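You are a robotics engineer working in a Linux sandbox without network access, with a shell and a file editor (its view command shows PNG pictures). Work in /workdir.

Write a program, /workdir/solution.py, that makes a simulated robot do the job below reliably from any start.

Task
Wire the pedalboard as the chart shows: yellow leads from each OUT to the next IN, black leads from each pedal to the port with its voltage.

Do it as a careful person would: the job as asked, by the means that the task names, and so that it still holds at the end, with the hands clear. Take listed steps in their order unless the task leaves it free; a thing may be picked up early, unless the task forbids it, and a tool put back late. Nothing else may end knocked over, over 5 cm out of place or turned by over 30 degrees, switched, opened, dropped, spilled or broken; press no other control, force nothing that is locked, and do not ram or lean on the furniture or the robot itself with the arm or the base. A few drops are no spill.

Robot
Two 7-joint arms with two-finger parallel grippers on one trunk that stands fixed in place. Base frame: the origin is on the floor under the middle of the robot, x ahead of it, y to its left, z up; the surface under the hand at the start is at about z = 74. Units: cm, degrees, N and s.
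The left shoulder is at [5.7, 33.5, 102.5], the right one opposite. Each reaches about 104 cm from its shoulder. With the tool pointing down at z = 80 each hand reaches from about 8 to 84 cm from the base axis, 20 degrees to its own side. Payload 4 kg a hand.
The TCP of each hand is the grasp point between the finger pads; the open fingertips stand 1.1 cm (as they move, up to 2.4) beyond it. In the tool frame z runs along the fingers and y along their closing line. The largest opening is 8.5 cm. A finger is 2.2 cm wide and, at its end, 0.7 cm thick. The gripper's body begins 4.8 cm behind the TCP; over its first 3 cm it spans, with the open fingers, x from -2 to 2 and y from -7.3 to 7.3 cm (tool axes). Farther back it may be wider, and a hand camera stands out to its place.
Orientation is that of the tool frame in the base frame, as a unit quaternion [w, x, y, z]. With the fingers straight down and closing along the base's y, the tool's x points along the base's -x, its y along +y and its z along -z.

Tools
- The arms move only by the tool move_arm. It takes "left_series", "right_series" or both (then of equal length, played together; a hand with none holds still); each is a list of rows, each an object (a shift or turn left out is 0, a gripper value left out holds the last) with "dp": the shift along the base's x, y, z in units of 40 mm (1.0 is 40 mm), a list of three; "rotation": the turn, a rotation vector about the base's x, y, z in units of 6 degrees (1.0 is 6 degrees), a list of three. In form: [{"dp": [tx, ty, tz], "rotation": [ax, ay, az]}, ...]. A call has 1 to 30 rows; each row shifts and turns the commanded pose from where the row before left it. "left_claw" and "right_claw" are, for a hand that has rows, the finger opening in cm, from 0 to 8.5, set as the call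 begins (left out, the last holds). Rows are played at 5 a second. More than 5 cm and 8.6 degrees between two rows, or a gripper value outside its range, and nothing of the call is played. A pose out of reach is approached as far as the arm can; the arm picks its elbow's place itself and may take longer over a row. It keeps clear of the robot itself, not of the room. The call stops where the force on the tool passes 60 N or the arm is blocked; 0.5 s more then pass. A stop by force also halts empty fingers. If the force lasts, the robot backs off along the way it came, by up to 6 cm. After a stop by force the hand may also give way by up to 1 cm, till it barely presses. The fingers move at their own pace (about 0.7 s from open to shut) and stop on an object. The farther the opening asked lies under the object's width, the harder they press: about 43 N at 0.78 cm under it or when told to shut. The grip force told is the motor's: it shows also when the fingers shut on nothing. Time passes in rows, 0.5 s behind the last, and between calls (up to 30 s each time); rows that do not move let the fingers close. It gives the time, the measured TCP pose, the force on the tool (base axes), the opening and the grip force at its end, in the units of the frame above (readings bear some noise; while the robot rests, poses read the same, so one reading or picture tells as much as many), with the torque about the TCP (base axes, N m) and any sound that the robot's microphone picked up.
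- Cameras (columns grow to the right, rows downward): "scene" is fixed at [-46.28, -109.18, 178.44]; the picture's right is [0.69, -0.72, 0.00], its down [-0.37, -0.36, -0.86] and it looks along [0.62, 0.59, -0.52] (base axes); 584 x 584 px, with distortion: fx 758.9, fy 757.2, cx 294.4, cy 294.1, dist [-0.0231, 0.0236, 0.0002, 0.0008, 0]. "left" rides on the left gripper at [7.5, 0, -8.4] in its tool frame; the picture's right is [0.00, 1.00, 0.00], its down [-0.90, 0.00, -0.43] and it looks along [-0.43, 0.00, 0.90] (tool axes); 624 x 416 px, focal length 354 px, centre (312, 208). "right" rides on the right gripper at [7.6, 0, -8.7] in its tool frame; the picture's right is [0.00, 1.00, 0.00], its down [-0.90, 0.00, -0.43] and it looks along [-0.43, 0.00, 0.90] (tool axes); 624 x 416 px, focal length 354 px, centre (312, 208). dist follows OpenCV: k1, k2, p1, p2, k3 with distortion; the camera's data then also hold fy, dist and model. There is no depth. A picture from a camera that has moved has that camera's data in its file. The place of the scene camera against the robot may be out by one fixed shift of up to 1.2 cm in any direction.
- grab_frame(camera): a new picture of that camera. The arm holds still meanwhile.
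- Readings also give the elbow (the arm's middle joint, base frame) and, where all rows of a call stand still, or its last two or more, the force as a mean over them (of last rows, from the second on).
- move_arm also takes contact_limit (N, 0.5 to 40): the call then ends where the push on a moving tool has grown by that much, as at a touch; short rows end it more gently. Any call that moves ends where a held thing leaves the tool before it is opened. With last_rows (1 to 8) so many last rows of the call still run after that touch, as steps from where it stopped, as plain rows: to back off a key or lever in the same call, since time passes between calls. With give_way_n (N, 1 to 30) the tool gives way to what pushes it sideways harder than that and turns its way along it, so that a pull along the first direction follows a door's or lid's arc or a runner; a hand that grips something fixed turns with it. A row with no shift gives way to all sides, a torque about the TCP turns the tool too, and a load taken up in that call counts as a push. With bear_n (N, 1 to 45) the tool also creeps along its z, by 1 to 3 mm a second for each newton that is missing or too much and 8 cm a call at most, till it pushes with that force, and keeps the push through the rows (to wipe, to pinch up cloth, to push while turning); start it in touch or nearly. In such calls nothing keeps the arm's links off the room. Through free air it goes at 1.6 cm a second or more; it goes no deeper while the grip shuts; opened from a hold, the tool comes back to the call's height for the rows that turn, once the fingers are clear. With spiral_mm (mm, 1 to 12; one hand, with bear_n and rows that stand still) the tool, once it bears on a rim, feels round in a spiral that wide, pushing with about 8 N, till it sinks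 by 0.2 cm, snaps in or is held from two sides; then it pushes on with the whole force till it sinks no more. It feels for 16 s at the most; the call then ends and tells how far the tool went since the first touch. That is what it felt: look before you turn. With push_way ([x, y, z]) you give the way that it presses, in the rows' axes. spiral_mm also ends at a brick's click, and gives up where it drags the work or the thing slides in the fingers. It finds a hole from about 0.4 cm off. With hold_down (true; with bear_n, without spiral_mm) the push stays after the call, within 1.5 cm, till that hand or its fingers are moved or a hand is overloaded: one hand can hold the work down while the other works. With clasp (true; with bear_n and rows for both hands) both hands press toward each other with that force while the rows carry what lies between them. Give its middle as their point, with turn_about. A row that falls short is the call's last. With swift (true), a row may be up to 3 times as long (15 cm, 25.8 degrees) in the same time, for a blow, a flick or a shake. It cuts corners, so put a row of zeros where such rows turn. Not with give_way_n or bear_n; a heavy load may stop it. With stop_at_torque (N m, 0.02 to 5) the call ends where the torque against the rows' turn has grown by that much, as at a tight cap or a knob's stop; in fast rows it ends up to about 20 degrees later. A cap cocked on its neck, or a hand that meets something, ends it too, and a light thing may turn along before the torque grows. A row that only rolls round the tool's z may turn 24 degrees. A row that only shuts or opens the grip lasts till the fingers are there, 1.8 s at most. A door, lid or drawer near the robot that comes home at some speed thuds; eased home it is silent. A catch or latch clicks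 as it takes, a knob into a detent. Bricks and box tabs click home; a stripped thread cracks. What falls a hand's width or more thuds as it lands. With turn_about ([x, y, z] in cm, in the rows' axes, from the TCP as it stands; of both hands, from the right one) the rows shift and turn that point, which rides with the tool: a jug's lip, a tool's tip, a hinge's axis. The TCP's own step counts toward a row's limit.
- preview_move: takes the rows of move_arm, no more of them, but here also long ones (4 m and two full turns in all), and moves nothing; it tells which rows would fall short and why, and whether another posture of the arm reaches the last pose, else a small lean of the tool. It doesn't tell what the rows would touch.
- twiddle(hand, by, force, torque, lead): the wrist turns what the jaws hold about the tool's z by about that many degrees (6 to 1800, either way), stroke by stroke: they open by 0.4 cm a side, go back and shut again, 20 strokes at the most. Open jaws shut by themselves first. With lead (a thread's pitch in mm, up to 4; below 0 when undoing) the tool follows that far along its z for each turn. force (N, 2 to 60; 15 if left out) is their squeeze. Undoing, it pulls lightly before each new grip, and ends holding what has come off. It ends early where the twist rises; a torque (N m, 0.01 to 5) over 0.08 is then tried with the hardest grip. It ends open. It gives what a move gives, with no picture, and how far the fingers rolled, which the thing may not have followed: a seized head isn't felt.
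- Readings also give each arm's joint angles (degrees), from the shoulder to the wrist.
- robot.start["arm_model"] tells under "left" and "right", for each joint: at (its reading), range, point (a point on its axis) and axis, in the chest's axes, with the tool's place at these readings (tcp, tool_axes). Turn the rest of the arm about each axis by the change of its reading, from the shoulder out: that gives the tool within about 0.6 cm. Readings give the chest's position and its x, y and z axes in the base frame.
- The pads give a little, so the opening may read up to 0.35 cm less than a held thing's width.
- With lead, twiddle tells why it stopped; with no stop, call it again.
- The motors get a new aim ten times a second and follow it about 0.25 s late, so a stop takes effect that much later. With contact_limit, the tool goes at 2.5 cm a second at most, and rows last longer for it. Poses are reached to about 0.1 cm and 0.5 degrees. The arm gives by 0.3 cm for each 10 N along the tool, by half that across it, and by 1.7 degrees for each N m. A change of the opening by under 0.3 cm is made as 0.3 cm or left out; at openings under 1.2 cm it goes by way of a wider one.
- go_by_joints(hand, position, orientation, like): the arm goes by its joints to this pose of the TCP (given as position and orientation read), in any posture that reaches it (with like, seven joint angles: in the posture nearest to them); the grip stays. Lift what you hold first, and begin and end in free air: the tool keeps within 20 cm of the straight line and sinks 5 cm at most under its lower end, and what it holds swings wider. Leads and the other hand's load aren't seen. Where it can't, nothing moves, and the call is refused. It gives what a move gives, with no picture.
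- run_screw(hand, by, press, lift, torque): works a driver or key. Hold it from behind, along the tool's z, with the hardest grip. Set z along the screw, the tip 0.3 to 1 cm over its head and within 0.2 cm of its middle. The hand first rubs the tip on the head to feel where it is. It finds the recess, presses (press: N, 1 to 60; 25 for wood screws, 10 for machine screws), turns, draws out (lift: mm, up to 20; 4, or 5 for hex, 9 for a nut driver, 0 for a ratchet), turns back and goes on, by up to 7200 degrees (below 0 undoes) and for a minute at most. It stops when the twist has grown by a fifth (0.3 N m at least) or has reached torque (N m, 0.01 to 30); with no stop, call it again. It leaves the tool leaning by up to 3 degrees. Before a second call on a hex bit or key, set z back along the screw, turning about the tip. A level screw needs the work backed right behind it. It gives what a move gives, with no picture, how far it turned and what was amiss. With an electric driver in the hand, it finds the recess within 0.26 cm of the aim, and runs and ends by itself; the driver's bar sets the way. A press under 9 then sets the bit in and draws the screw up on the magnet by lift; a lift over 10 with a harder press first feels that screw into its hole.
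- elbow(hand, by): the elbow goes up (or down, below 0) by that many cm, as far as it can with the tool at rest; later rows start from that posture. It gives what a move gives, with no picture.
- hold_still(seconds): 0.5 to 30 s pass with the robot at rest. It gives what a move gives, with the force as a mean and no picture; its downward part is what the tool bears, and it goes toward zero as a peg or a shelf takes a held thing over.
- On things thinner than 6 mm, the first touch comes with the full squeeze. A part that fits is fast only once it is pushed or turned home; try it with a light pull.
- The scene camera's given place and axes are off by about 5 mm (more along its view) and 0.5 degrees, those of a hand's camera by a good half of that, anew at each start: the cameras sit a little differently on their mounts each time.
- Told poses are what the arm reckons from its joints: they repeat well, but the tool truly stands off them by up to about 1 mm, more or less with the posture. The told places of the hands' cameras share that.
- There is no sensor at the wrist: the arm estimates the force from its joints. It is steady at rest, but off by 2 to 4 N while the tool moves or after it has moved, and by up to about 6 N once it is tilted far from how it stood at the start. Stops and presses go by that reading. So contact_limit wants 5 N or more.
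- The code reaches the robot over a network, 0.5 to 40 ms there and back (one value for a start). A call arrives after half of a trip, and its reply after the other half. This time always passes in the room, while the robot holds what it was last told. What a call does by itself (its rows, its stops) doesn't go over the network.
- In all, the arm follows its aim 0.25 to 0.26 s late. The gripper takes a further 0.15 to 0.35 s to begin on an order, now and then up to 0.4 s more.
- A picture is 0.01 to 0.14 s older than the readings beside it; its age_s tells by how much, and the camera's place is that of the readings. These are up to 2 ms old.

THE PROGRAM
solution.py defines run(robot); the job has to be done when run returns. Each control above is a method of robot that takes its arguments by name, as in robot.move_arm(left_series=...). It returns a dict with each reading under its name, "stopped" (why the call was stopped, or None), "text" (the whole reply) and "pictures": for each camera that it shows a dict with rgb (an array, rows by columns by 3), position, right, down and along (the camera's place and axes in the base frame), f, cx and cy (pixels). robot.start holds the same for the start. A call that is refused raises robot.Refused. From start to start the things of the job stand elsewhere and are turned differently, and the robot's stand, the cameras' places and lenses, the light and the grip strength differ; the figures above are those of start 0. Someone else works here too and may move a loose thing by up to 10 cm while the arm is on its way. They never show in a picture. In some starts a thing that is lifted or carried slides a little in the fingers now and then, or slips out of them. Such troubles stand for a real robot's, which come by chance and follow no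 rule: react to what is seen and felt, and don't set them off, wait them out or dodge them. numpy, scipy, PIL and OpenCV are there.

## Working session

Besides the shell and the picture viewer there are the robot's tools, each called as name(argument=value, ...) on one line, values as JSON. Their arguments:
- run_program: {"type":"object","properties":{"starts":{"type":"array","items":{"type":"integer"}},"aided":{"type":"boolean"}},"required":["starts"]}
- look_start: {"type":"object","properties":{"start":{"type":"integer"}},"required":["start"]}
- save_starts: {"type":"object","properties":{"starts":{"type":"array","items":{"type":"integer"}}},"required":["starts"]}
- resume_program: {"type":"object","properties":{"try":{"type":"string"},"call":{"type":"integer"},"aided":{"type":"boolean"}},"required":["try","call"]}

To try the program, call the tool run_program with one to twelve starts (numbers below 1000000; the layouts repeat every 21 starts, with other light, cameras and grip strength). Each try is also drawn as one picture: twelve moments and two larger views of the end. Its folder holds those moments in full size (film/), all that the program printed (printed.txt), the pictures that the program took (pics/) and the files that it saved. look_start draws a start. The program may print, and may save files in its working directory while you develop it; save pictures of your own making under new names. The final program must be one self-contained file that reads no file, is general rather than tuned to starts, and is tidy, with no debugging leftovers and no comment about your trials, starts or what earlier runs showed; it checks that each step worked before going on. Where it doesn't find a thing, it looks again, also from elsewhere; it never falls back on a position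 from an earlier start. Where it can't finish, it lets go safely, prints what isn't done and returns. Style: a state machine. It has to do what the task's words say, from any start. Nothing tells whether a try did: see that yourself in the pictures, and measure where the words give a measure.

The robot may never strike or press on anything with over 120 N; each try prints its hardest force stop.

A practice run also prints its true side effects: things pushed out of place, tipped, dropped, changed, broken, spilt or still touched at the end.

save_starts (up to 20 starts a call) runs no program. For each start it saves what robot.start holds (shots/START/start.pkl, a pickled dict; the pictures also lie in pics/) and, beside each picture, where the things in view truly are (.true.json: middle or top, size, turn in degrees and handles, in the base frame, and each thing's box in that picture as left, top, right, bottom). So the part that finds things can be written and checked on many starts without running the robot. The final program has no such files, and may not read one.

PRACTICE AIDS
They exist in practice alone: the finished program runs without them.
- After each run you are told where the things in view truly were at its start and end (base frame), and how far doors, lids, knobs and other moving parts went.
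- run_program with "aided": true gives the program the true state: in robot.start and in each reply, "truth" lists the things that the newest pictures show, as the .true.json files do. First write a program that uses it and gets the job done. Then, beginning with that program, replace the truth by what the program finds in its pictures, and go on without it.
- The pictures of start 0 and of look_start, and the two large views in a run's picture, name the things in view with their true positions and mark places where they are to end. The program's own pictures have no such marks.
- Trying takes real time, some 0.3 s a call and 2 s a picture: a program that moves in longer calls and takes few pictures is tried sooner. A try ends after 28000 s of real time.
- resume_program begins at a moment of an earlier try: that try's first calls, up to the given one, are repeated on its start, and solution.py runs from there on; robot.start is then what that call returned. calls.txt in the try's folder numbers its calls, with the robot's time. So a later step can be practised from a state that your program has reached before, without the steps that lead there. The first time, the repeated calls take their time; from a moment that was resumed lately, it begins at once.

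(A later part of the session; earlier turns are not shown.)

run_program(starts=[21003,21781,22559,23338,24117,24896,25676,26455,27234,28013,28770,29553])

```text
start 21003: the program ran to its end; ended at 877 s after 530 calls; force stops 0; side effects: none; picture: runs/027_start21003/film.png
truly, at the start (base frame, cm): patch lead middle [54.3, 18.0, 74.4]; patch plug middle [54.7, 35.3, 74.7], turned -1.0 degrees; patch plug middle [54.0, 0.6, 74.7], turned -1.0 degrees; patch lead middle [58.4, 11.6, 74.4]; patch plug middle [58.2, 29.0, 74.7], turned 0.0 degrees; patch plug middle [58.5, -5.7, 74.7], turned 0.0 degrees; patch lead middle [65.2, 4.9, 74.4]; patch plug middle [63.6, 22.2, 74.7], turned 5.0 degrees; patch plug middle [66.8, -12.4, 74.7], turned 5.0 degrees; power lead middle [54.0, -31.2, 74.3]; power plug middle [53.3, -12.6, 74.6], turned 2.0 degrees; power plug middle [54.6, -49.7, 74.6], turned 2.0 degrees; power lead middle [57.3, -33.6, 74.3]; power plug middle [57.0, -15.1, 74.6], turned 1.0 degrees; power plug middle [57.6, -52.2, 74.6], turned 1.0 degrees; power lead middle [63.6, -35.0, 74.3]
truly, at the end (base frame, cm): patch lead middle [60.4, 13.1, 76.7]; patch plug middle [70.2, 15.3, 78.1], turned -90.0 degrees; patch plug middle [70.2, 9.5, 78.1], turned 90.0 degrees; patch lead middle [62.5, -7.3, 77.1]; patch plug middle [70.2, 3.3, 78.1], turned -90.0 degrees; patch plug middle [70.2, -18.1, 78.1], turned 90.0 degrees; patch lead middle [60.4, -27.6, 77.0]; patch plug middle [70.2, -24.3, 78.1], turned -90.0 degrees; patch plug middle [70.2, -31.6, 78.1], turned 90.0 degrees; power lead middle [60.8, 7.7, 77.1]; power plug middle [69.2, 18.4, 78.1], turned -90.0 degrees; power plug middle [69.2, -3.6, 78.1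], turned 90.0 degrees; power lead middle [60.0, -2.0, 76.7]; power plug middle [69.2, 6.4, 78.0], turned -89.0 degrees; power plug middle [69.2, -11.2, 78.0], turned 90.0 degrees; power lead middle [59.6, -14.0, 76.5]
moves 18 setbacks 1 plugged 12 open 0 sim 877 wall 1334

start 21781: the program ran to its end; ended at 1267 s after 705 calls; force stops 0; side effects: none; picture: runs/027_start21781/film.png
truly, at the start (base frame, cm): patch lead middle [54.0, 14.7, 74.4]; patch plug middle [53.8, 32.1, 74.7], turned 1.0 degrees; patch plug middle [54.3, -2.6, 74.7], turned 1.0 degrees; patch lead middle [59.6, 16.3, 74.4]; patch plug middle [59.8, 33.7, 74.7], turned -1.0 degrees; patch plug middle [59.3, -1.0, 74.7], turned -1.0 degrees; patch lead middle [65.9, 16.7, 74.4]; patch plug middle [68.1, 33.9, 74.7], turned -7.0 degrees; patch plug middle [63.7, -0.5, 74.7], turned -7.0 degrees; power lead middle [55.6, -30.6, 74.3]; power plug middle [54.9, -12.0, 74.6], turned 2.0 degrees; power plug middle [56.2, -49.1, 74.6], turned 2.0 degrees; power lead middle [63.4, -38.1, 74.4]; power plug middle [67.8, -20.1, 74.5], turned -6.0 degrees; power plug middle [58.4, -56.0, 74.5], turned -13.0 degrees; power lead middle [63.6, -33.6, 74.3]
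truly, at the end (base frame, cm): patch lead middle [60.4, 13.1, 76.8]; patch plug middle [70.2, 15.3, 78.1], turned -90.0 degrees; patch plug middle [70.2, 9.5, 78.1], turned 90.0 degrees; patch lead middle [60.4, -27.6, 77.0]; patch plug middle [70.2, -24.3, 78.1], turned -90.0 degrees; patch plug middle [70.2, -31.6, 78.1], turned 91.0 degrees; patch lead middle [62.4, -7.3, 77.1]; patch plug middle [70.2, 3.3, 78.1], turned -90.0 degrees; patch plug middle [70.2, -18.1, 78.1], turned 90.0 degrees; power lead middle [60.8, 7.8, 77.1]; power plug middle [69.2, 18.4, 78.1], turned -90.0 degrees; power plug middle [69.2, -3.6, 78.1], turned 90.0 degrees; power lead middle [59.5, -14.2, 76.6]; power plug middle [69.2, -7.4, 78.1], turned -90.0 degrees; power plug middle [69.2, -21.2, 78.1], turned 90.0 degrees; power lead middle [59.9, -2.4, 76.8]
moves 26 setbacks 2 plugged 12 open 0 sim 1267 wall 1885

start 22559: the program ran to its end; ended at 1223 s after 684 calls; force stops 0; side effects: none; picture: runs/027_start22559/film.png
truly, at the start (base frame, cm): patch lead middle [54.7, 6.9, 74.4]; patch plug middle [54.2, 24.2, 74.7], turned 2.0 degrees; patch plug middle [55.3, -10.5, 74.7], turned 2.0 degrees; patch lead middle [66.0, 14.7, 74.7]; patch plug middle [69.8, 31.5, 74.7], turned 173.0 degrees; patch plug middle [59.5, -1.4, 74.7], turned 151.0 degrees; patch lead middle [62.7, 10.6, 74.7]; patch plug middle [62.4, 28.0, 74.7], turned 180.0 degrees; patch plug middle [65.2, -6.5, 74.7], turned -170.0 degrees; power lead middle [53.8, -41.4, 74.3]; power plug middle [52.3, -22.8, 74.6], turned 5.0 degrees; power plug middle [55.3, -59.9, 74.6], turned 5.0 degrees; power lead middle [59.3, -37.4, 74.3]; power plug middle [59.9, -18.9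, 74.6], turned -2.0 degrees; power plug middle [58.6, -56.0, 74.6], turned -2.0 degrees; power lead middle [65.0, -42.0, 74.3]
truly, at the end (base frame, cm): patch lead middle [60.4, 7.6, 76.7]; patch plug middle [70.2, 10.3, 78.1], turned -90.0 degrees; patch plug middle [70.2, 4.5, 78.1], turned 90.0 degrees; patch lead middle [62.4, -12.2, 77.1]; patch plug middle [70.2, -1.7, 78.1], turned -89.0 degrees; patch plug middle [70.2, -23.1, 78.1], turned 90.0 degrees; patch lead middle [60.4, -32.6, 77.0]; patch plug middle [70.2, -29.3, 78.1], turned -90.0 degrees; patch plug middle [70.2, -36.6, 78.1], turned 90.0 degrees; power lead middle [60.8, 2.8, 77.1]; power plug middle [69.2, 13.4, 78.1], turned -90.0 degrees; power plug middle [69.2, -8.6, 78.1], turned 90.0 degrees; power lead middle [60.0, -7.0, 76.7]; power plug middle [69.2, 1.4, 78.0], turned -90.0 degrees; power plug middle [69.2, -16.2, 78.0], turned 90.0 degrees; power lead middle [59.6, -18.8, 76.4]
moves 23 setbacks 2 plugged 12 open 0 sim 1222 wall 1913

start 23338: the program ran to its end; ended at 938 s after 538 calls; force stops 0; side effects: none; picture: runs/027_start23338/film.png
truly, at the start (base frame, cm): patch lead middle [66.4, 24.6, 74.5]; patch plug middle [68.7, 41.8, 74.7], turned -6.0 degrees; patch plug middle [61.1, 8.3, 74.7], turned -26.0 degrees; patch lead middle [58.6, 11.6, 74.4]; patch plug middle [58.5, 29.0, 74.7], turned 0.0 degrees; patch plug middle [58.8, -5.7, 74.7], turned 1.0 degrees; patch lead middle [65.2, 12.8, 74.5]; patch plug middle [68.6, 29.7, 74.7], turned -15.0 degrees; patch plug middle [64.0, -4.5, 74.7], turned -1.0 degrees; power lead middle [52.5, -24.9, 74.3]; power plug middle [53.0, -6.3, 74.6], turned -2.0 degrees; power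 plug middle [52.0, -43.5, 74.6], turned -2.0 degrees; power lead middle [58.0, -35.2, 74.3]; power plug middle [59.8, -16.7, 74.6], turned -6.0 degrees; power plug middle [56.1, -53.7, 74.6], turned -6.0 degrees; power lead middle [62.2, -33.6, 74.3]
truly, at the end (base frame, cm): patch lead middle [60.4, 13.1, 76.8]; patch plug middle [70.2, 15.3, 78.1], turned -90.0 degrees; patch plug middle [70.2, 9.5, 78.1], turned 90.0 degrees; patch lead middle [60.4, -27.6, 77.0]; patch plug middle [70.2, -24.3, 78.1], turned -90.0 degrees; patch plug middle [70.2, -31.6, 78.1], turned 91.0 degrees; patch lead middle [62.5, -7.2, 77.0]; patch plug middle [70.2, 3.3, 78.1], turned -90.0 degrees; patch plug middle [70.2, -18.1, 78.1], turned 90.0 degrees; power lead middle [60.8, 7.8, 77.1]; power plug middle [69.2, 18.4, 78.1], turned -90.0 degrees; power plug middle [69.2, -3.6, 78.1], turned 90.0 degrees; power lead middle [59.6, -13.8, 76.5]; power plug middle [69.2, -7.4, 78.0], turned -90.0 degrees; power plug middle [69.2, -21.2, 78.1], turned 90.0 degrees; power lead middle [60.0, -2.3, 76.7]
moves 19 setbacks 0 plugged 12 open 0 sim 938 wall 1408

start 24117: the program ran to its end; ended at 1025 s after 591 calls; force stops 0; side effects: none; picture: runs/027_start24117/film.png
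truly, at the start (base frame, cm): patch lead middle [55.2, 28.3, 74.4]; patch plug middle [54.6, 45.6, 74.7], turned 2.0 degrees; patch plug middle [55.7, 11.0, 74.7], turned 2.0 degrees; patch lead middle [59.1, 22.9, 74.4]; patch plug middle [59.1, 40.3, 74.7], turned 0.0 degrees; patch plug middle [59.1, 5.5, 74.7], turned 0.0 degrees; patch lead middle [65.6, 22.3, 74.4]; patch plug middle [68.3, 39.4, 74.7], turned -9.0 degrees; patch plug middle [62.9, 5.2, 74.7], turned -9.0 degrees; power lead middle [64.0, -30.9, 74.4]; power plug middle [68.1, -12.8, 74.5], turned -11.0 degrees; power plug middle [60.3, -49.2, 74.5], turned -11.0 degrees; power lead middle [56.9, -15.4, 74.3]; power plug middle [53.8, 2.8, 74.6], turned 10.0 degrees; power plug middle [60.1, -33.8, 74.6], turned 10.0 degrees; power lead middle [64.4, -23.4, 74.3]
truly, at the end (base frame, cm): patch lead middle [60.4, 23.1, 76.6]; patch plug middle [70.2, 25.3, 78.1], turned -90.0 degrees; patch plug middle [70.2, 19.5, 78.1], turned 90.0 degrees; patch lead middle [62.4, 2.7, 77.1]; patch plug middle [70.2, 13.3, 78.1], turned -90.0 degrees; patch plug middle [70.2, -8.1, 78.1], turned 90.0 degrees; patch lead middle [60.4, -17.5, 77.0]; patch plug middle [70.2, -14.3, 78.1], turned -90.0 degrees; patch plug middle [70.2, -21.6, 78.1], turned 90.0 degrees; power lead middle [59.6, -3.9, 76.4]; power plug middle [69.2, 2.6, 78.1], turned -90.0 degrees; power plug middle [69.2, -11.2, 78.0], turned 92.0 degrees; power lead middle [60.8, 17.5, 77.0]; power plug middle [69.2, 28.4, 78.0], turned -89.0 degrees; power plug middle [69.2, 6.4, 78.1], turned 90.0 degrees; power lead middle [60.0, 7.7, 76.7]
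moves 21 setbacks 0 plugged 12 open 0 sim 1025 wall 1542

start 24896: the program ran to its end; ended at 1159 s after 681 calls; force stops 0; side effects: none; picture: runs/027_start24896/film.png
truly, at the start (base frame, cm): patch lead middle [67.2, 19.5, 74.4]; patch plug middle [67.2, 36.9, 74.7], turned 1.0 degrees; patch plug middle [66.9, 2.1, 74.7], turned 0.0 degrees; patch lead middle [58.4, 26.5, 74.4]; patch plug middle [58.9, 43.8, 74.7], turned -2.0 degrees; patch plug middle [58.0, 9.2, 74.7], turned -2.0 degrees; patch lead middle [65.1, 29.1, 74.4]; patch plug middle [64.5, 46.4, 74.7], turned 2.0 degrees; patch plug middle [65.9, 11.7, 74.7], turned 4.0 degrees; power lead middle [54.5, -22.7, 74.3]; power plug middle [53.1, -4.2, 74.6], turned 4.0 degrees; power plug middle [55.9, -41.2, 74.6], turned 4.0 degrees; power lead middle [63.3, -11.5, 74.3]; power plug middle [61.4, 7.0, 74.6], turned 7.0 degrees; power plug middle [65.5, -29.9, 74.6], turned 8.0 degrees; power lead middle [67.7, -26.2, 74.3]
truly, at the end (base frame, cm): patch lead middle [60.4, -17.5, 77.1]; patch plug middle [70.2, -14.3, 78.1], turned -90.0 degrees; patch plug middle [70.2, -21.6, 78.1], turned 90.0 degrees; patch lead middle [62.5, 2.7, 77.0]; patch plug middle [70.2, 13.3, 78.1], turned -89.0 degrees; patch plug middle [70.2, -8.1, 78.1], turned 90.0 degrees; patch lead middle [60.5, 23.3, 76.5]; patch plug middle [70.2, 25.3, 78.1], turned -90.0 degrees; patch plug middle [70.2, 19.5, 78.1], turned 90.0 degrees; power lead middle [60.0, 8.1, 76.6]; power plug middle [69.2, 16.4, 78.1], turned -90.0 degrees; power plug middle [69.2, -1.2, 78.0], turned 90.0 degrees; power lead middle [60.8, 17.7, 76.9]; power plug middle [69.2, 28.4, 78.1], turned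 -90.0 degrees; power plug middle [69.2, 6.4, 78.0], turned 90.0 degrees; power lead middle [59.7, -3.9, 76.3]
moves 27 setbacks 5 plugged 12 open 0 sim 1159 wall 1679

start 25676: the program ran to its end; ended at 1252 s after 707 calls; force stops 0; side effects: pb lead a on the floor; pb lead b on the floor; picture: runs/027_start25676/film.png
truly, at the start (base frame, cm): patch lead middle [60.6, 27.6, 74.4]; patch plug middle [55.5, 44.1, 74.7], turned 16.0 degrees; patch plug middle [66.8, 11.4, 74.7], turned 22.0 degrees; patch lead middle [59.0, 17.3, 74.4]; patch plug middle [61.2, 34.4, 74.7], turned -9.0 degrees; patch plug middle [58.0, -0.1, 74.7], turned -1.0 degrees; patch lead middle [64.9, 18.7, 74.4]; patch plug middle [65.8, 36.0, 74.7], turned -3.0 degrees; patch plug middle [64.0, 1.3, 74.7], turned -3.0 degrees; power lead middle [55.4, -22.4, 74.3]; power plug middle [54.9, -3.8, 74.6], turned 2.0 degrees; power plug middle [55.9, -41.0, 74.6], turned 2.0 degrees; power lead middle [64.9, -34.3, 74.3]; power plug middle [67.5, -15.9, 74.6], turned -8.0 degrees; power plug middle [62.2, -52.7, 74.6], turned -8.0 degrees; power lead middle [63.6, -26.4, 74.3]
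truly, at the end (base frame, cm): patch lead middle [36.1, -8.2, 0.4]; patch plug middle [49.4, -16.9, 0.7], turned -143.0 degrees; patch lead middle [60.4, 17.6, 76.7]; patch plug middle [70.2, 20.3, 78.1], turned -90.0 degrees; patch plug middle [70.2, 14.5, 78.1], turned 90.0 degrees; patch lead middle [62.5, -2.2, 77.1]; patch plug middle [70.2, 8.3, 78.1], turned -90.0 degrees; patch plug middle [70.2, -13.1, 78.1], turned 90.0 degrees; power lead middle [60.8, 12.8, 77.0]; power plug middle [69.2, 23.4, 78.0], turned -90.0 degrees; power plug middle [69.2, 1.4, 78.0], turned 90.0 degrees; power lead middle [59.7, -8.9, 76.4]; power plug middle [69.2, -2.4, 78.1], turned -90.0 degrees; power plug middle [69.2, -16.2, 78.0], turned 90.0 degrees; power lead middle [60.0, 3.1, 76.8]; power plug middle [69.2, 11.4, 78.1], turned -90.0 degrees
Not done: yellow lead between green OUT and brown IN.
moves 20 setbacks 0 plugged 10 open 1 sim 1252 wall 1848

start 26455: the program ran to its end; ended at 1258 s after 691 calls; force stops 0; side effects: none; picture: runs/027_start26455/film.png
truly, at the start (base frame, cm): patch lead middle [67.9, 23.8, 74.4]; patch plug middle [67.4, 41.1, 74.7], turned -1.0 degrees; patch plug middle [69.8, 6.5, 74.7], turned 8.0 degrees; patch lead middle [57.5, 12.3, 74.4]; patch plug middle [57.2, 29.7, 74.7], turned 1.0 degrees; patch plug middle [58.0, -5.0, 74.7], turned 1.0 degrees; patch lead middle [65.5, 9.0, 74.4]; patch plug middle [64.4, 26.3, 74.7], turned 4.0 degrees; patch plug middle [66.9, -8.3, 74.7], turned 5.0 degrees; power lead middle [64.9, -43.3, 74.4]; power plug middle [65.8, -24.8, 74.5], turned -2.0 degrees; power plug middle [63.8, -61.8, 74.5], turned -3.0 degrees; power lead middle [60.0, -31.3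, 74.3]; power plug middle [59.3, -12.7, 74.6], turned 2.0 degrees; power plug middle [60.6, -49.8, 74.6], turned 2.0 degrees; power lead middle [63.7, -35.0, 74.3]
truly, at the end (base frame, cm): patch lead middle [60.3, 12.1, 77.1]; patch plug middle [70.2, 15.3, 78.1], turned 90.0 degrees; patch plug middle [70.2, 9.5, 78.1], turned -90.0 degrees; patch lead middle [62.5, -7.3, 77.0]; patch plug middle [70.2, 3.3, 78.1], turned -90.0 degrees; patch plug middle [70.2, -18.1, 78.1], turned 90.0 degrees; patch lead middle [60.2, -28.6, 77.7]; patch plug middle [70.2, -24.3, 78.1], turned 90.0 degrees; patch plug middle [70.2, -31.6, 78.1], turned -90.0 degrees; power lead middle [60.1, -1.5, 76.7]; power plug middle [69.2, 6.4, 78.1], turned -90.0 degrees; power plug middle [69.2, -11.2, 78.1], turned 91.0 degrees; power lead middle [60.8, 7.9, 77.3]; power plug middle [69.2, 18.4, 78.1], turned -90.0 degrees; power plug middle [69.2, -3.6, 78.1], turned 90.0 degrees; power lead middle [59.8, -13.9, 76.3]
moves 22 setbacks 0 plugged 12 open 0 sim 1258 wall 1850

start 27234: the program ran to its end; ended at 1196 s after 683 calls; force stops 0; side effects: none; picture: runs/027_start27234/film.png
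truly, at the start (base frame, cm): patch lead middle [66.4, 20.2, 74.7]; patch plug middle [63.3, 37.3, 74.7], turned -169.0 degrees; patch plug middle [69.2, 3.1, 74.7], turned -172.0 degrees; patch lead middle [64.3, 20.3, 74.6]; patch plug middle [69.0, 37.0, 74.7], turned -10.0 degrees; patch plug middle [57.1, 4.5, 74.7], turned -27.0 degrees; patch lead middle [61.0, 16.2, 74.4]; patch plug middle [58.2, 33.3, 74.7], turned 5.0 degrees; patch plug middle [64.5, -0.8, 74.7], turned 11.0 degrees; power lead middle [55.1, -24.9, 74.3]; power plug middle [54.1, -6.4, 74.6], turned 3.0 degrees; power plug middle [56.1, -43.5, 74.6], turned 3.0 degrees; power lead middle [59.4, -29.1, 74.3]; power plug middle [58.7, -10.5, 74.6], turned 2.0 degrees; power plug middle [60.1, -47.6, 74.6], turned 2.0 degrees; power lead middle [65.2, -38.5, 74.3]
truly, at the end (base frame, cm): patch lead middle [60.4, -27.6, 77.0]; patch plug middle [70.2, -24.3, 78.1], turned -90.0 degrees; patch plug middle [70.2, -31.6, 78.1], turned 90.0 degrees; patch lead middle [62.5, -7.4, 77.3]; patch plug middle [70.2, 3.3, 78.1], turned -86.0 degrees; patch plug middle [70.2, -18.1, 78.1], turned -89.0 degrees; patch lead middle [60.4, 13.1, 76.7]; patch plug middle [70.2, 15.3, 78.1], turned -90.0 degrees; patch plug middle [70.2, 9.5, 78.1], turned 90.0 degrees; power lead middle [60.8, 7.5, 77.4]; power plug middle [69.2, 18.4, 78.1], turned 90.0 degrees; power plug middle [69.2, -3.6, 78.0], turned -94.0 degrees; power lead middle [59.9, -2.3, 77.0]; power plug middle [69.2, 6.4, 78.1], turned -90.0 degrees; power plug middle [69.2, -11.2, 78.1], turned 90.0 degrees; power lead middle [59.6, -14.0, 76.5]
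moves 24 setbacks 3 plugged 12 open 0 sim 1196 wall 1914

start 28013: the program ran to its end; ended at 1156 s after 628 calls; force stops 0; side effects: none; picture: runs/027_start28013/film.png
truly, at the start (base frame, cm): patch lead middle [53.9, 17.3, 74.4]; patch plug middle [53.6, 34.6, 74.7], turned 1.0 degrees; patch plug middle [54.1, -0.1, 74.7], turned 1.0 degrees; patch lead middle [59.0, 15.5, 74.4]; patch plug middle [59.8, 32.9, 74.7], turned -3.0 degrees; patch plug middle [58.1, -1.8, 74.7], turned -3.0 degrees; patch lead middle [65.2, 13.2, 74.4]; patch plug middle [64.3, 30.5, 74.7], turned 3.0 degrees; patch plug middle [66.2, -4.2, 74.7], turned 3.0 degrees; power lead middle [56.0, -30.8, 74.3]; power plug middle [56.2, -12.2, 74.6], turned -1.0 degrees; power plug middle [55.8, -49.3, 74.6], turned -1.0 degrees; power lead middle [69.4, -37.9, 74.3]; power plug middle [68.3, -19.3, 74.6], turned 4.0 degrees; power plug middle [70.7, -56.4, 74.6], turned 4.0 degrees; power lead middle [61.9, -32.4, 74.3]
truly, at the end (base frame, cm): patch lead middle [60.4, 13.1, 76.6]; patch plug middle [70.2, 15.3, 78.1], turned -90.0 degrees; patch plug middle [70.2, 9.5, 78.1], turned 90.0 degrees; patch lead middle [62.4, -7.3, 77.1]; patch plug middle [70.2, 3.3, 78.1], turned -90.0 degrees; patch plug middle [70.2, -18.1, 78.1], turned 90.0 degrees; patch lead middle [60.2, -28.6, 77.6]; patch plug middle [70.2, -24.3, 78.1], turned 90.0 degrees; patch plug middle [70.2, -31.6, 78.1], turned -90.0 degrees; power lead middle [60.8, 7.8, 77.0]; power plug middle [69.2, 18.4, 78.0], turned -90.0 degrees; power plug middle [69.2, -3.6, 78.1], turned 90.0 degrees; power lead middle [59.9, -14.8, 76.3]; power plug middle [69.2, -7.4, 78.1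], turned -90.0 degrees; power plug middle [69.2, -21.2, 78.1], turned 89.0 degrees; power lead middle [60.0, -2.0, 76.8]
moves 23 setbacks 1 plugged 12 open 0 sim 1156 wall 1708

start 28770: the program ran to its end; ended at 1187 s after 642 calls; force stops 0; side effects: none; picture: runs/027_start28770/film.png
truly, at the start (base frame, cm): patch lead middle [53.7, 21.0, 74.4]; patch plug middle [55.0, 38.3, 74.7], turned -4.0 degrees; patch plug middle [52.5, 3.7, 74.7], turned -4.0 degrees; patch lead middle [68.0, 26.3, 74.4]; patch plug middle [68.9, 43.6, 74.7], turned -3.0 degrees; patch plug middle [67.1, 8.9, 74.7], turned -3.0 degrees; patch lead middle [63.7, 23.3, 74.4]; patch plug middle [64.8, 40.6, 74.7], turned -4.0 degrees; patch plug middle [62.6, 6.0, 74.7], turned -4.0 degrees; power lead middle [67.6, -20.1, 74.3]; power plug middle [66.8, -1.7, 74.5], turned 0.0 degrees; power plug middle [65.9, -38.2, 74.6], turned -19.0 degrees; power lead middle [68.5, -35.3, 74.3]; power plug middle [68.8, -16.8, 74.6], turned 1.0 degrees; power plug middle [68.2, -53.9, 74.5], turned -1.0 degrees; power lead middle [62.8, -23.7, 74.3]
truly, at the end (base frame, cm): patch lead middle [60.4, 18.1, 76.8]; patch plug middle [70.2, 20.3, 78.1], turned -90.0 degrees; patch plug middle [70.2, 14.5, 78.1], turned 90.0 degrees; patch lead middle [60.4, -22.6, 77.0]; patch plug middle [70.2, -19.3, 78.1], turned -90.0 degrees; patch plug middle [70.2, -26.6, 78.1], turned 91.0 degrees; patch lead middle [62.5, -2.3, 77.0]; patch plug middle [70.2, 8.3, 78.1], turned -90.0 degrees; patch plug middle [70.2, -13.1, 78.1], turned 90.0 degrees; power lead middle [59.6, -9.3, 76.4]; power plug middle [69.2, -2.4, 78.1], turned -90.0 degrees; power plug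 middle [69.2, -16.2, 78.1], turned 90.0 degrees; power lead middle [60.3, 2.4, 76.9]; power plug middle [69.2, 11.4, 78.1], turned -89.0 degrees; power plug middle [69.2, -6.2, 78.0], turned 87.0 degrees; power lead middle [60.8, 12.8, 77.1]
moves 21 setbacks 0 plugged 12 open 0 sim 1186 wall 1917

start 29553: the program ran to its end; ended at 1226 s after 637 calls; force stops 0; side effects: none; picture: runs/027_start29553/film.png
truly, at the start (base frame, cm): patch lead middle [26.6, 51.4, 74.4]; patch plug middle [14.7, 64.0, 74.7], turned 43.0 degrees; patch plug middle [38.5, 38.8, 74.7], turned 43.0 degrees; patch lead middle [33.6, 50.6, 74.4]; patch plug middle [21.5, 63.0, 74.7], turned 44.0 degrees; patch plug middle [45.7, 38.2, 74.7], turned 44.0 degrees; patch lead middle [37.0, 59.1, 74.4]; patch plug middle [24.4, 71.1, 74.7], turned 46.0 degrees; patch plug middle [49.5, 47.1, 74.7], turned 46.0 degrees; power lead middle [73.2, 17.9, 74.3]; power plug middle [60.3, 31.3, 74.6], turned 44.0 degrees; power plug middle [86.0, 4.5, 74.6], turned 44.0 degrees; power lead middle [57.9, 18.5, 74.3]; power plug middle [46.4, 33.1, 74.6], turned 39.0 degrees; power plug middle [69.9, 4.3, 74.6], turned 44.0 degrees; power lead middle [60.5, 16.6, 74.4]
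truly, at the end (base frame, cm): patch lead middle [33.5, 51.9, 76.7]; patch plug middle [38.8, 60.5, 78.1], turned -45.0 degrees; patch plug middle [43.0, 56.4, 78.1], turned 135.0 degrees; patch lead middle [49.3, 39.0, 77.0]; patch plug middle [47.3, 52.0, 78.1], turned -45.0 degrees; patch plug middle [62.5, 36.9, 78.1], turned 135.0 degrees; patch lead middle [62.9, 22.3, 77.6]; patch plug middle [66.9, 32.5, 78.1], turned 136.0 degrees; patch plug middle [72.0, 27.3, 78.1], turned -45.0 degrees; power lead middle [52.1, 32.1, 76.5]; power plug middle [54.2, 43.7, 78.0], turned -45.0 degrees; power plug middle [63.9, 34.0, 78.1], turned 135.0 degrees; power lead middle [37.7, 48.3, 77.0]; power plug middle [35.9, 61.9, 78.1], turned -45.0 degrees; power plug middle [51.5, 46.4, 78.1], turned 135.0 degrees; power lead middle [44.3, 40.6, 76.6]
moves 22 setbacks 0 plugged 12 open 0 sim 1226 wall 1856
```

```bash
cd /workdir; python3 tmp/br.py $(ls runs | grep 027_); cat tmp/sv.py; cat tmp/lg.py; grep -n "thud" runs/027_start25676/log.txt | cut -c1-400
```

```text
== 027_start21003
1 rB(-5,-46,y-83)>(-10,-55,y-92) | 2 rY(-4,-4,y-85)R>(-7,-58,y-90) | 3 rY(-12,3,y-89)t12>greenIN | 4 lY(-16,42,y89)>(-9,53,y79) | 5 lY(-11,14,y74)t12>blueOUT | 6 lY(-13,21,y-94)t12>blueIN rock rock rock !SEAT | 7 lY@(-2,17,y0)t12>blueIN | 8 lY(-16,41,y87)t12>redOUT | 9 lB(-17,-6,y92)t6>red9V | 10 rB(-15,-3,y-87)t12>grey9V | 11 rB(-14,-8,y96)t20>blue12V | 12 rB(-15,-15,y-91)t12>grey12V | 13 rB(-9,-18,y89)t12>grey18V | 14 rB(-14,-30,y-87)t12>green18V | 15 rY(-7,-25,y88)t20>greenOUT rock | 16 rY(-15,-41,y-84)t20>brownIN rock
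== 027_start21781
1 rB(-5,-45,y-82)>(-7,-55,y-88) | 2 rB(-12,-49,y-103)>(-13,-54,y-105) | 3 rY(-11,7,y-91)>(-10,-58,y-90) | 4 lY(-7,8,y-98)>(-12,5,y-105) | 5 rY(-12,5,y-103)t12>greenIN rock | 6 lY(-13,14,y82)t12>blueOUT | 7 lY(-16,6,y-89)t12>blueIN rock | 8 lY(-18,39,y90)t12>redOUT | 9 lB(-16,-5,y93)>(-16,2,y92) | 10 lB(-16,2,y91)t12>red9V | 11 rB(-15,-3,y-86)t12>grey9V | 12 rB(-8,-18,y95)t20>blue12V | 13 rB(-8,-18,y-80)R>(-16,-16,y-103) !LOOK | 14 rB(-8,-18,y-80)R>(-12,-18,y-94) !LOOK | 15 lB@(-2,13,y0)t12>(-12,48,y93) POP | 16 rB(-14,12,y-83)t-34>(-16,9,y-96) | 17 rB(-16,9,y-100)t6>grey12V | 18 lB(-14,26,y76)t-34>(-18,26,y106) | 19 lB(-18,25,y91)t12>blue12V | 20 rB(-8,-14,y86)t12>grey18V | 21 rY(-12,-21,y88)R>(-18,-24,y104) | 22 rB(-12,-31,y-89)t12>green18V | 23 rY(-18,-24,y105)t20>greenOUT rock | 24 rY(-17,-41,y-92)t20>brownIN rock
== 027_start22559
1 rB(-12,-45,y-92)>(-13,-56,y-93) | 2 rB(-7,-50,y-93)>(-9,-55,y-96) | 3 rY(-6,5,y-80)>(-10,-59,y-91) | 4 rYc(-5,-5,y71)>(-8,5,y82) | 5 rY(-7,10,y80)t12>blueOUT | 6 rYc(-16,-8,y-101)>(-13,-11,y-102) | 7 rY(-15,-15,y-84)t12>greenIN | 8 lY(-17,34,y92)t12>redOUT | 9 lY(-16,-2,y-84)t12>blueIN | 10 rB(-18,-12,y95)t28>red9V !WITHDRAW | 11 lB(-15,25,y70)t6>red9V | 12 rB(-15,-5,y-86)t12>grey9V | 13 rB(-10,-25,y68)t-44>(-9,-22,y84) | 14 rB(-9,-22,y79)t12>blue12V | 15 rB(-11,-17,y-80)t12>grey12V | 16 rB(-5,-18,y84)R>(-9,-17,y90) | 17 rB(-9,-17,y88)t12>grey18V !WITHDRAW | 18 rB(-17,-1,y63)t20>grey18V | 19 rB(-10,-31,y-78)t12>green18V | 20 rY(-14,-26,y101)t20>greenOUT | 21 rY(-17,-42,y-93)t20>brownIN spi
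== 027_start23338
1 rB(-15,-48,y-96)>(-15,-54,y-95) | 2 rB(-9,-46,y-92)>(-10,-54,y-93) | 3 rY(-12,2,y-89)>(-7,-59,y-88) | 4 rY(-7,3,y-90)t6>greenIN spi | 5 lY(-6,26,y74)t12>(-9,51,y84) | 6 lY(-12,14,y82)t12>blueOUT | 7 lY(-8,18,y-84)t12>blueIN | 8 lY(-15,40,y85)t12>redOUT | 9 lB(-18,-0,y89)t12>red9V | 10 rB(-16,-4,y-90)t12>grey9V | 11 rB(-8,-18,y88)t20>blue12V | 12 rBc(-11,-13,y-81)>(-8,-14,y-84) | 13 rB(-7,-18,y-75)t12>grey12V | 14 rB(-12,-18,y85)t12>grey18V | 15 rB(-16,-30,y-91)t12>green18V | 16 rY(-10,-26,y94)t20>greenOUT rock | 17 rY(-15,-42,y-85)t20>brownIN
== 027_start24117
1 rB(-6,-45,y-90)>(-7,-54,y-91) | 2 rY(-8,3,y-99)t-12>(-16,-58,y-95) | 3 rY(-12,0,y-87)t12>greenIN rock | 4 lY(-16,41,y92)>(-16,53,y92) | 5 lY(-13,14,y83)t12>blueOUT | 6 lY(-16,20,y-90)t12>blueIN | 7 lY(-20,39,y101)t12>redOUT | 8 lB(-17,-0,y100)t12>red9V | 9 rY(-17,-33,y-91)>(-12,-58,y-89) | 10 lB(-13,-6,y-90)t12>grey9V | 11 rB(-6,-17,y92)t-12>(-15,2,y98) | 12 lB(-15,2,y89)t12>blue12V | 13 rB(-8,-18,y-78)R>(-16,-16,y-103) | 14 lB(-16,-16,y-94)t12>grey12V | 15 rB(-9,-13,y99)t12>grey18V | 16 rY(-12,-25,y90)R>(-16,-25,y97) | 17 rB(-11,-31,y-84)t12>green18V | 18 rY(-16,-25,y96)t20>greenOUT rock | 19 rY(-18,-40,y-97)t20>brownIN rock
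== 027_start24896
1 rB(1,-48,y-78)>(-15,-58,y-102) | 2 lB(-9,4,y97)>(-16,20,y102) | 3 rB(-13,-47,y-90)t-44>(-10,-57,y-90) | 4 rB(-11,-22,y-75)>(-15,-54,y-89) !GRASP | 5 rB(-11,-22,y-76)t12>(-15,-54,y-89) !GRASP | 6 rB(-11,-22,y-76)t-12>(-7,-52,y-83) !GRASP | 7 rB(-11,-22,y-75)t24>(-15,-58,y-89) !GRASP | 8 rB(-11,-22,y-76)t-24>(-12,-49,y-87) !GRASP | 9 rBc(-12,-14,y-89)>(-9,-17,y-77) | 10 lY(-13,7,y-92)t20>greenIN | 11 lY(-14,14,y87)t-44>(-10,15,y91) | 12 lY(-11,14,y78)t12>blueOUT | 13 rY(-4,0,y-90)R>(-7,-58,y-91) | 14 lYc(-5,15,y-90)>(-10,20,y-102) | 15 lY(-12,14,y-96)t12>blueIN | 16 lY(-10,41,y68)t12>redOUT | 17 lB(-16,11,y95)t12>red9V | 18 lB(-14,-4,y-89)t12>grey9V | 19 lB(-18,-7,y95)t12>blue12V | 20 lB(-16,-15,y-91)t12>grey12V | 21 lB(-10,-20,y93)t-44>(-13,-18,y95) | 22 rB(-14,-18,y93)t12>grey18V | 23 rB(-14,-30,y-88)t12>green18V | 24 rY(-8,-26,y92)t20>greenOUT | 25 rY(-15,-41,y-84)t20>brownIN
== 027_start25676
1 rB(-10,-44,y-98)t24>(-15,-55,y-103) | 2 rB(-9,-52,y-98)>(-10,-55,y-100) | 3 rY(-13,2,y-91)>(-13,-60,y-91) ? | 4 lY(-9,2,y86)t12>blueOUT ? | 5 lYc(-15,-0,y-67)t-44T>(-11,-11,y-74) THUD ? | 6 rY(-17,-14,y-90)R>(-13,-18,y-98) ? | 7 rY(-13,-15,y-83)t12>greenIN ? | 8 rY(-12,-27,y85)>(-13,11,y90) ? | 9 lY(-13,11,y92)t12>redOUT ? | 10 rB(-14,-43,y-85)t-34>(-12,-49,y-87) ? | 11 lY(-13,-3,y-78)t12>blueIN ? | 12 lB(-16,-3,y82)t12>red9V ? | 13 lB(-14,-5,y-86)t12>grey9V ? | 14 rB(-13,-12,y94)t28>blue12V ? | 15 rB(-13,-18,y-87)t12>grey12V ? | 16 rBc(-6,-27,y73)t-34T>(-9,-26,y87) ? | 17 rB(-6,-18,y69)t12>grey18V ? | 18 rB(-12,-31,y-84)t12>green18V ? ?
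== 027_start26455
1 rB(-10,-43,y-88)>(-15,-55,y-95) | 2 rB(-4,-46,y-78)t-12>(-10,-53,y-94) | 3 rY(-4,-0,y-84)R>(-10,-58,y-92) ? | 4 rY(-13,3,y-89)t12>greenIN | 5 lY(-3,47,y89)>(-9,53,y102) ? | 6 lY(-17,13,y93)t12>blueOUT ? | 7 lYc(-4,32,y-79)>(-9,31,y-79) ? | 8 lY(-7,20,y-78)t12>blueIN ? | 9 lY(-16,40,y90)t12>redOUT ? | 10 rB(-12,-18,y85)>(-16,1,y92) ? | 11 lB(-16,1,y90)t12>red9V ? | 12 rB(-15,-3,y-88)t12>grey9V | 13 rB(-7,-55,y-93)>H(-15,-55,y-90) | 14 rB(-15,-18,y87)t20>blue12V | 15 rB(-17,-15,y-73)t12>grey12V | 16 rB(-7,-23,y18)t12>grey18V | 17 rY(-12,-25,y91)R>(-16,-25,y97) | 18 rB(-10,-30,y-84)t12>green18V | 19 rY(-16,-25,y97)t20>greenOUT | 20 rY(-17,-41,y-95)t20>brownIN
== 027_start27234
1 rB(-11,-41,y-88)>(-12,-55,y-90) | 2 rB(-7,-50,y-93)>(-7,-55,y-94) | 3 lYc(-3,39,y-106)>(-10,36,y-106) | 4 rY(-4,10,y-61)R>(-9,-58,y-90) | 5 rY(-11,-14,y-101)t12>greenIN | 6 lY(-13,38,y96)>(-12,53,y95) | 7 lY(-9,14,y75)t12>blueOUT | 8 lY(-10,21,y-91)t12>blueIN | 9 lY(-17,40,y92)t12>redOUT | 10 lB(-17,0,y93)t12>red9V !WITHDRAW | 11 lB(-17,26,y71)t20>red9V !WITHDRAW | 12 lB(-7,28,y68)t12>red9V | 13 rB(-16,-3,y-90)t12>grey9V | 14 rB(-11,-18,y82)t20>blue12V !WITHDRAW | 15 lB(-17,13,y109)t12>blue12V | 16 rY(-9,-46,y-87)>(-16,-58,y-96) | 17 rB(-12,-18,y-94)t12>grey12V | 18 rB(-5,-18,y86)R>(-7,-16,y89) | 19 rB(-7,-16,y87)t12>grey18V | 20 rB(-11,-30,y-81)t12>green18V | 21 rY(-14,-25,y85)t20>greenOUT rock | 22 rY(-20,-40,y-102)t20>brownIN rock
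== 027_start28013
1 rB(-10,-42,y-93)>(-13,-52,y-97) | 2 rB(0,-48,y-85)>(-9,-53,y-99) | 3 rY(-5,5,y-87)R>(-7,-56,y-90) | 4 rY(-13,8,y-93)t12>greenIN rock | 5 lY(-17,42,y91)>(-9,55,y79) | 6 lY(-15,15,y88)t12>blueOUT | 7 lY(-15,23,y-103)t12>blueIN | 8 lY(-15,42,y85)t12>redOUT | 9 lB(-15,-4,y90)>(-16,2,y92) | 10 lB(-16,2,y90)t12>red9V | 11 rB(-15,-2,y-88)t12>grey9V | 12 rB(-9,-15,y83)t20>blue12V !WITHDRAW | 13 lB(-16,14,y66)t20>blue12V | 14 rB(-15,-14,y-88)t12>grey12V | 15 rY(-7,-24,y89)>(-15,-10,y100) | 16 rYc(-8,-33,y-69)>(-13,-45,y-89) | 17 rB(-9,-54,y-97)>H(-7,-46,y-80) | 18 rB(-12,-10,y93)t12>grey18V | 19 rB(-11,-28,y-105)t12>green18V | 20 rY(-15,-21,y94)t20>greenOUT rock | 21 rY(-18,-40,y-94)t20>brownIN
== 027_start28770
1 rB(-7,-41,y-87)t-34>(-15,-54,y-98) | 2 rB(-5,-37,y-110)t-24>(-10,-54,y-97) | 3 rY(-4,11,y-93)R>(-9,-59,y-92) ? | 4 lY(-8,8,y-94)t28>greenIN rock | 5 lY(-14,12,y83)t12>blueOUT ? | 6 lY(-18,6,y-94)t12>blueIN ? | 7 lY(-16,39,y88)t12>redOUT | 8 rB(-10,-18,y82)>(-16,-5,y93) | 9 lB(-16,-5,y92)t12>red9V ? | 10 lB(-15,-4,y-88)t12>grey9V | 11 rB(-3,-53,y-90)>H(-15,-41,y-90) | 12 lB(-14,-4,y89)t12>blue12V | 13 rB(-14,-16,y-117)t12>grey12V | 14 rB(-5,-18,y71)R>(-16,-9,y100) | 15 rB(-17,-9,y96)t12>grey18V | 16 rYc(-10,-39,y106)>(-16,-39,y106) | 17 rB(-9,-32,y-81)t12>green18V | 18 rY(-12,-25,y71)t20>greenOUT rock | 19 rY(-18,-42,y-96)t20>brownIN rock
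== 027_start29553
1 lB(-7,-40,y-91)t-44T>(-14,-42,y-101) | 2 lYc(-3,44,y-94)>(-8,39,y-94) | 3 lYc(-5,22,y-73)t24>(-10,-35,y-91) | 4 lY(-12,14,y-91)t12>greenIN rock | 5 lY(-15,52,y89)>(-8,64,y78) | 6 lY(-14,24,y84)t12>blueOUT rock | 7 lY(-15,32,y-104)t12>blueIN rock rock | 8 lY(-15,52,y84)t12>redOUT | 9 lB(-14,9,y84)t12>red9V | 10 lB(-13,-26,y-91)t24>(-16,-38,y-92) | 11 lB(-14,6,y-96)t12>grey9V | 12 lB(-16,-1,y88)t12>blue12V | 13 lB(-15,-5,y-92)t12>grey12V | 14 lB(-6,-6,y79)t12>grey18V | 15 lY(-12,-34,y-86)t-44T>(-16,-42,y-98) | 16 lY(-13,-10,y89)R>(-16,-9,y90) | 17 lB(-13,-20,y-98)t20>green18V | 18 lY(-17,-10,y91)t12>(-12,-9,y82) | 19 lY(-12,-9,y82)t20>greenOUT spi rock | 20 lY(-19,-30,y-100)t20>brownIN rock
"""sv.py run:move,move ... : stitched top views of the survey BEFORE each move, with the traced leads and the move"""
import sys,re; sys.path.insert(0,'/workdir/tmp')
from dat import *
ims=[]
for a in sys.argv[1:]:
    run,ms=a.split(':'); L=open(f'/workdir/runs/{run}/log.txt').read().split('\n')
    for m in ms.split(','):
        i=next((i for i,l in enumerate(L) if l.startswith(f'MOVE {m} ')),len(L)-1); j=max(k for k in range(i) if re.match(r'S\d+ ',L[k])); n=int(L[j].split()[0][1:])
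        k=j-1; idx=[]
        while k>=0 and not re.match(r'(LET_GO|INSPECT|READ_CHART|PLAN) ->',L[k]):
            g=re.search(r'pic (\d+) \w+ SURVEY',L[k]); idx+=[int(g[1])] if g else []; k-=1
        P=[pic(raw(run,x)) for x in sorted(idx)[:2]]; D=pickle.load(open(f'/workdir/runs/{run}/s{n:03d}.pkl','rb')); v0=D['sockets']['grey','18V'][1]
        c=1/6.2; pts=S.grid(np.array([5,v0+60,0.4]),-c*S.INWARD,-c*S.LEFTWARD,int(34/c),int(124/c)); im=np.zeros(pts.shape[:2]+(3,),np.float32)
        for p in P:
            sel=(p.shows(pts)&((pts[...,1]>v0-4)==(p.hand=='left')))|(p.shows(pts)&(im.sum(-1)==0)); im[sel]=p.sample(p.rgb,pts)[sel]
        im=np.ascontiguousarray(im[...,::-1].astype(np.uint8)); C=lambda p:(int((v0+60-p[1])/c),int((5-p[0])/c))
        for q,l in enumerate(D['leads']):
            col=[(255,0,0),(0,150,0),(0,0,255)][q%3]
            for p in l['course'][::2]: cv2.circle(im,C(p),1,col,-1)
            for p in l['plugs']: cv2.circle(im,C(p['middle']),9 if p['match'] else 4,col,1)
        g=re.match(r'MOVE.*?\((\S+) (\S+) .*',L[i])
        if g:
            st=re.findall(r'\((\S+) (\S+) y\S+\)',L[i]); path=[(float(g[1]),float(g[2]))]+[(float(a),float(b)) for a,b in st]
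            for a,b in zip(path,path[1:]): cv2.arrowedLine(im,C(a),C(b),(255,0,255),1,tipLength=5/max(np.hypot(*np.subtract(C(a),C(b))),5))
        cv2.putText(im,run.split('start')[1]+':'+m+' p%d'%min(idx),(4,14),0,.5,(255,0,255),2); ims.append(im)
while len(ims)%2: ims.append(ims[0]*0)
cv2.imwrite('/workdir/tmp/v.png',np.vstack([np.hstack(ims[i:i+2]) for i in range(0,len(ims),2)]))
import sys,re
# lg.py run [brief|ins|from-to move]
run=sys.argv[1]; mode=sys.argv[2] if len(sys.argv)>2 else 'brief'
L=open(f'/workdir/runs/{run}/log.txt').read().split('\n')
def clean(l,q=False):
    l=re.sub(r'"(left|right) joints allow[^"]*",? ?','',l).replace('[]','').replace('the commanded pose','cmd').replace('the force on the tool changed by as much as was asked','touch')
    l=re.sub(r'; cmd.*?(\[|$)',r' \1',l)
    l=l.replace("'contact_limit'",'cl').replace("'bear_n'",'bear').replace('it sank and bears again, or is held from two sides','sank').replace(' move ',' ').replace('   #','#')
    return (l if q else re.sub(r' q\[[^]]*\]','',l))[:250].rstrip()
if mode=='brief':
    for i,l in enumerate(L):
        if l.startswith('MOVE'): print(clean(l).split(' (')[0].replace('turn0 ','').replace('turn-0 ','').replace('roll0 ','')+(' '+l[l.rfind('('):] if '-> lay' in l else ''))
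        elif l.startswith(('Trace','TIME','NOTE')) or 'SETBACK' in l or 'ok=False' in l or 'REFUSED' in l or 'pop' in l or ('STOP' in l and 'contact_limit' not in l and 'bear_n' not in l): print('    ',clean(l)[:170])
elif mode=='ins':
    for l in L:
        if l.startswith('MOVE'): mv=l
        if l.startswith('   seen'): seen=l; first=True
        if 'bear_n' in l:
            if first: print(mv.split(' (')[0][:14],mv.split('-> ')[1].split(' (')[0],seen.split('(')[1]); first=False
            print('   ',clean(l)[:200])
else:
    a,b=(map(int,mode.split('-'))) if '-' in mode else (int(mode),)*2; on=False
    for l in L:
        if l.startswith('MOVE'): on=a<=int(l.split()[1])<=b
        if on and not(' -> ' in l and 'cpu' in l and 'SETBACK' not in l): print(clean(l,len(sys.argv)>3))
215:   #175 t=330.5 move l[-14.54 -9.06 16.82] [105 -44 0] op1.40 F[-1 2 -2] q[-11 69 -80 93 74 36 -6] {'contact_limit': 14.0}  ['heard: thud, thud']
```

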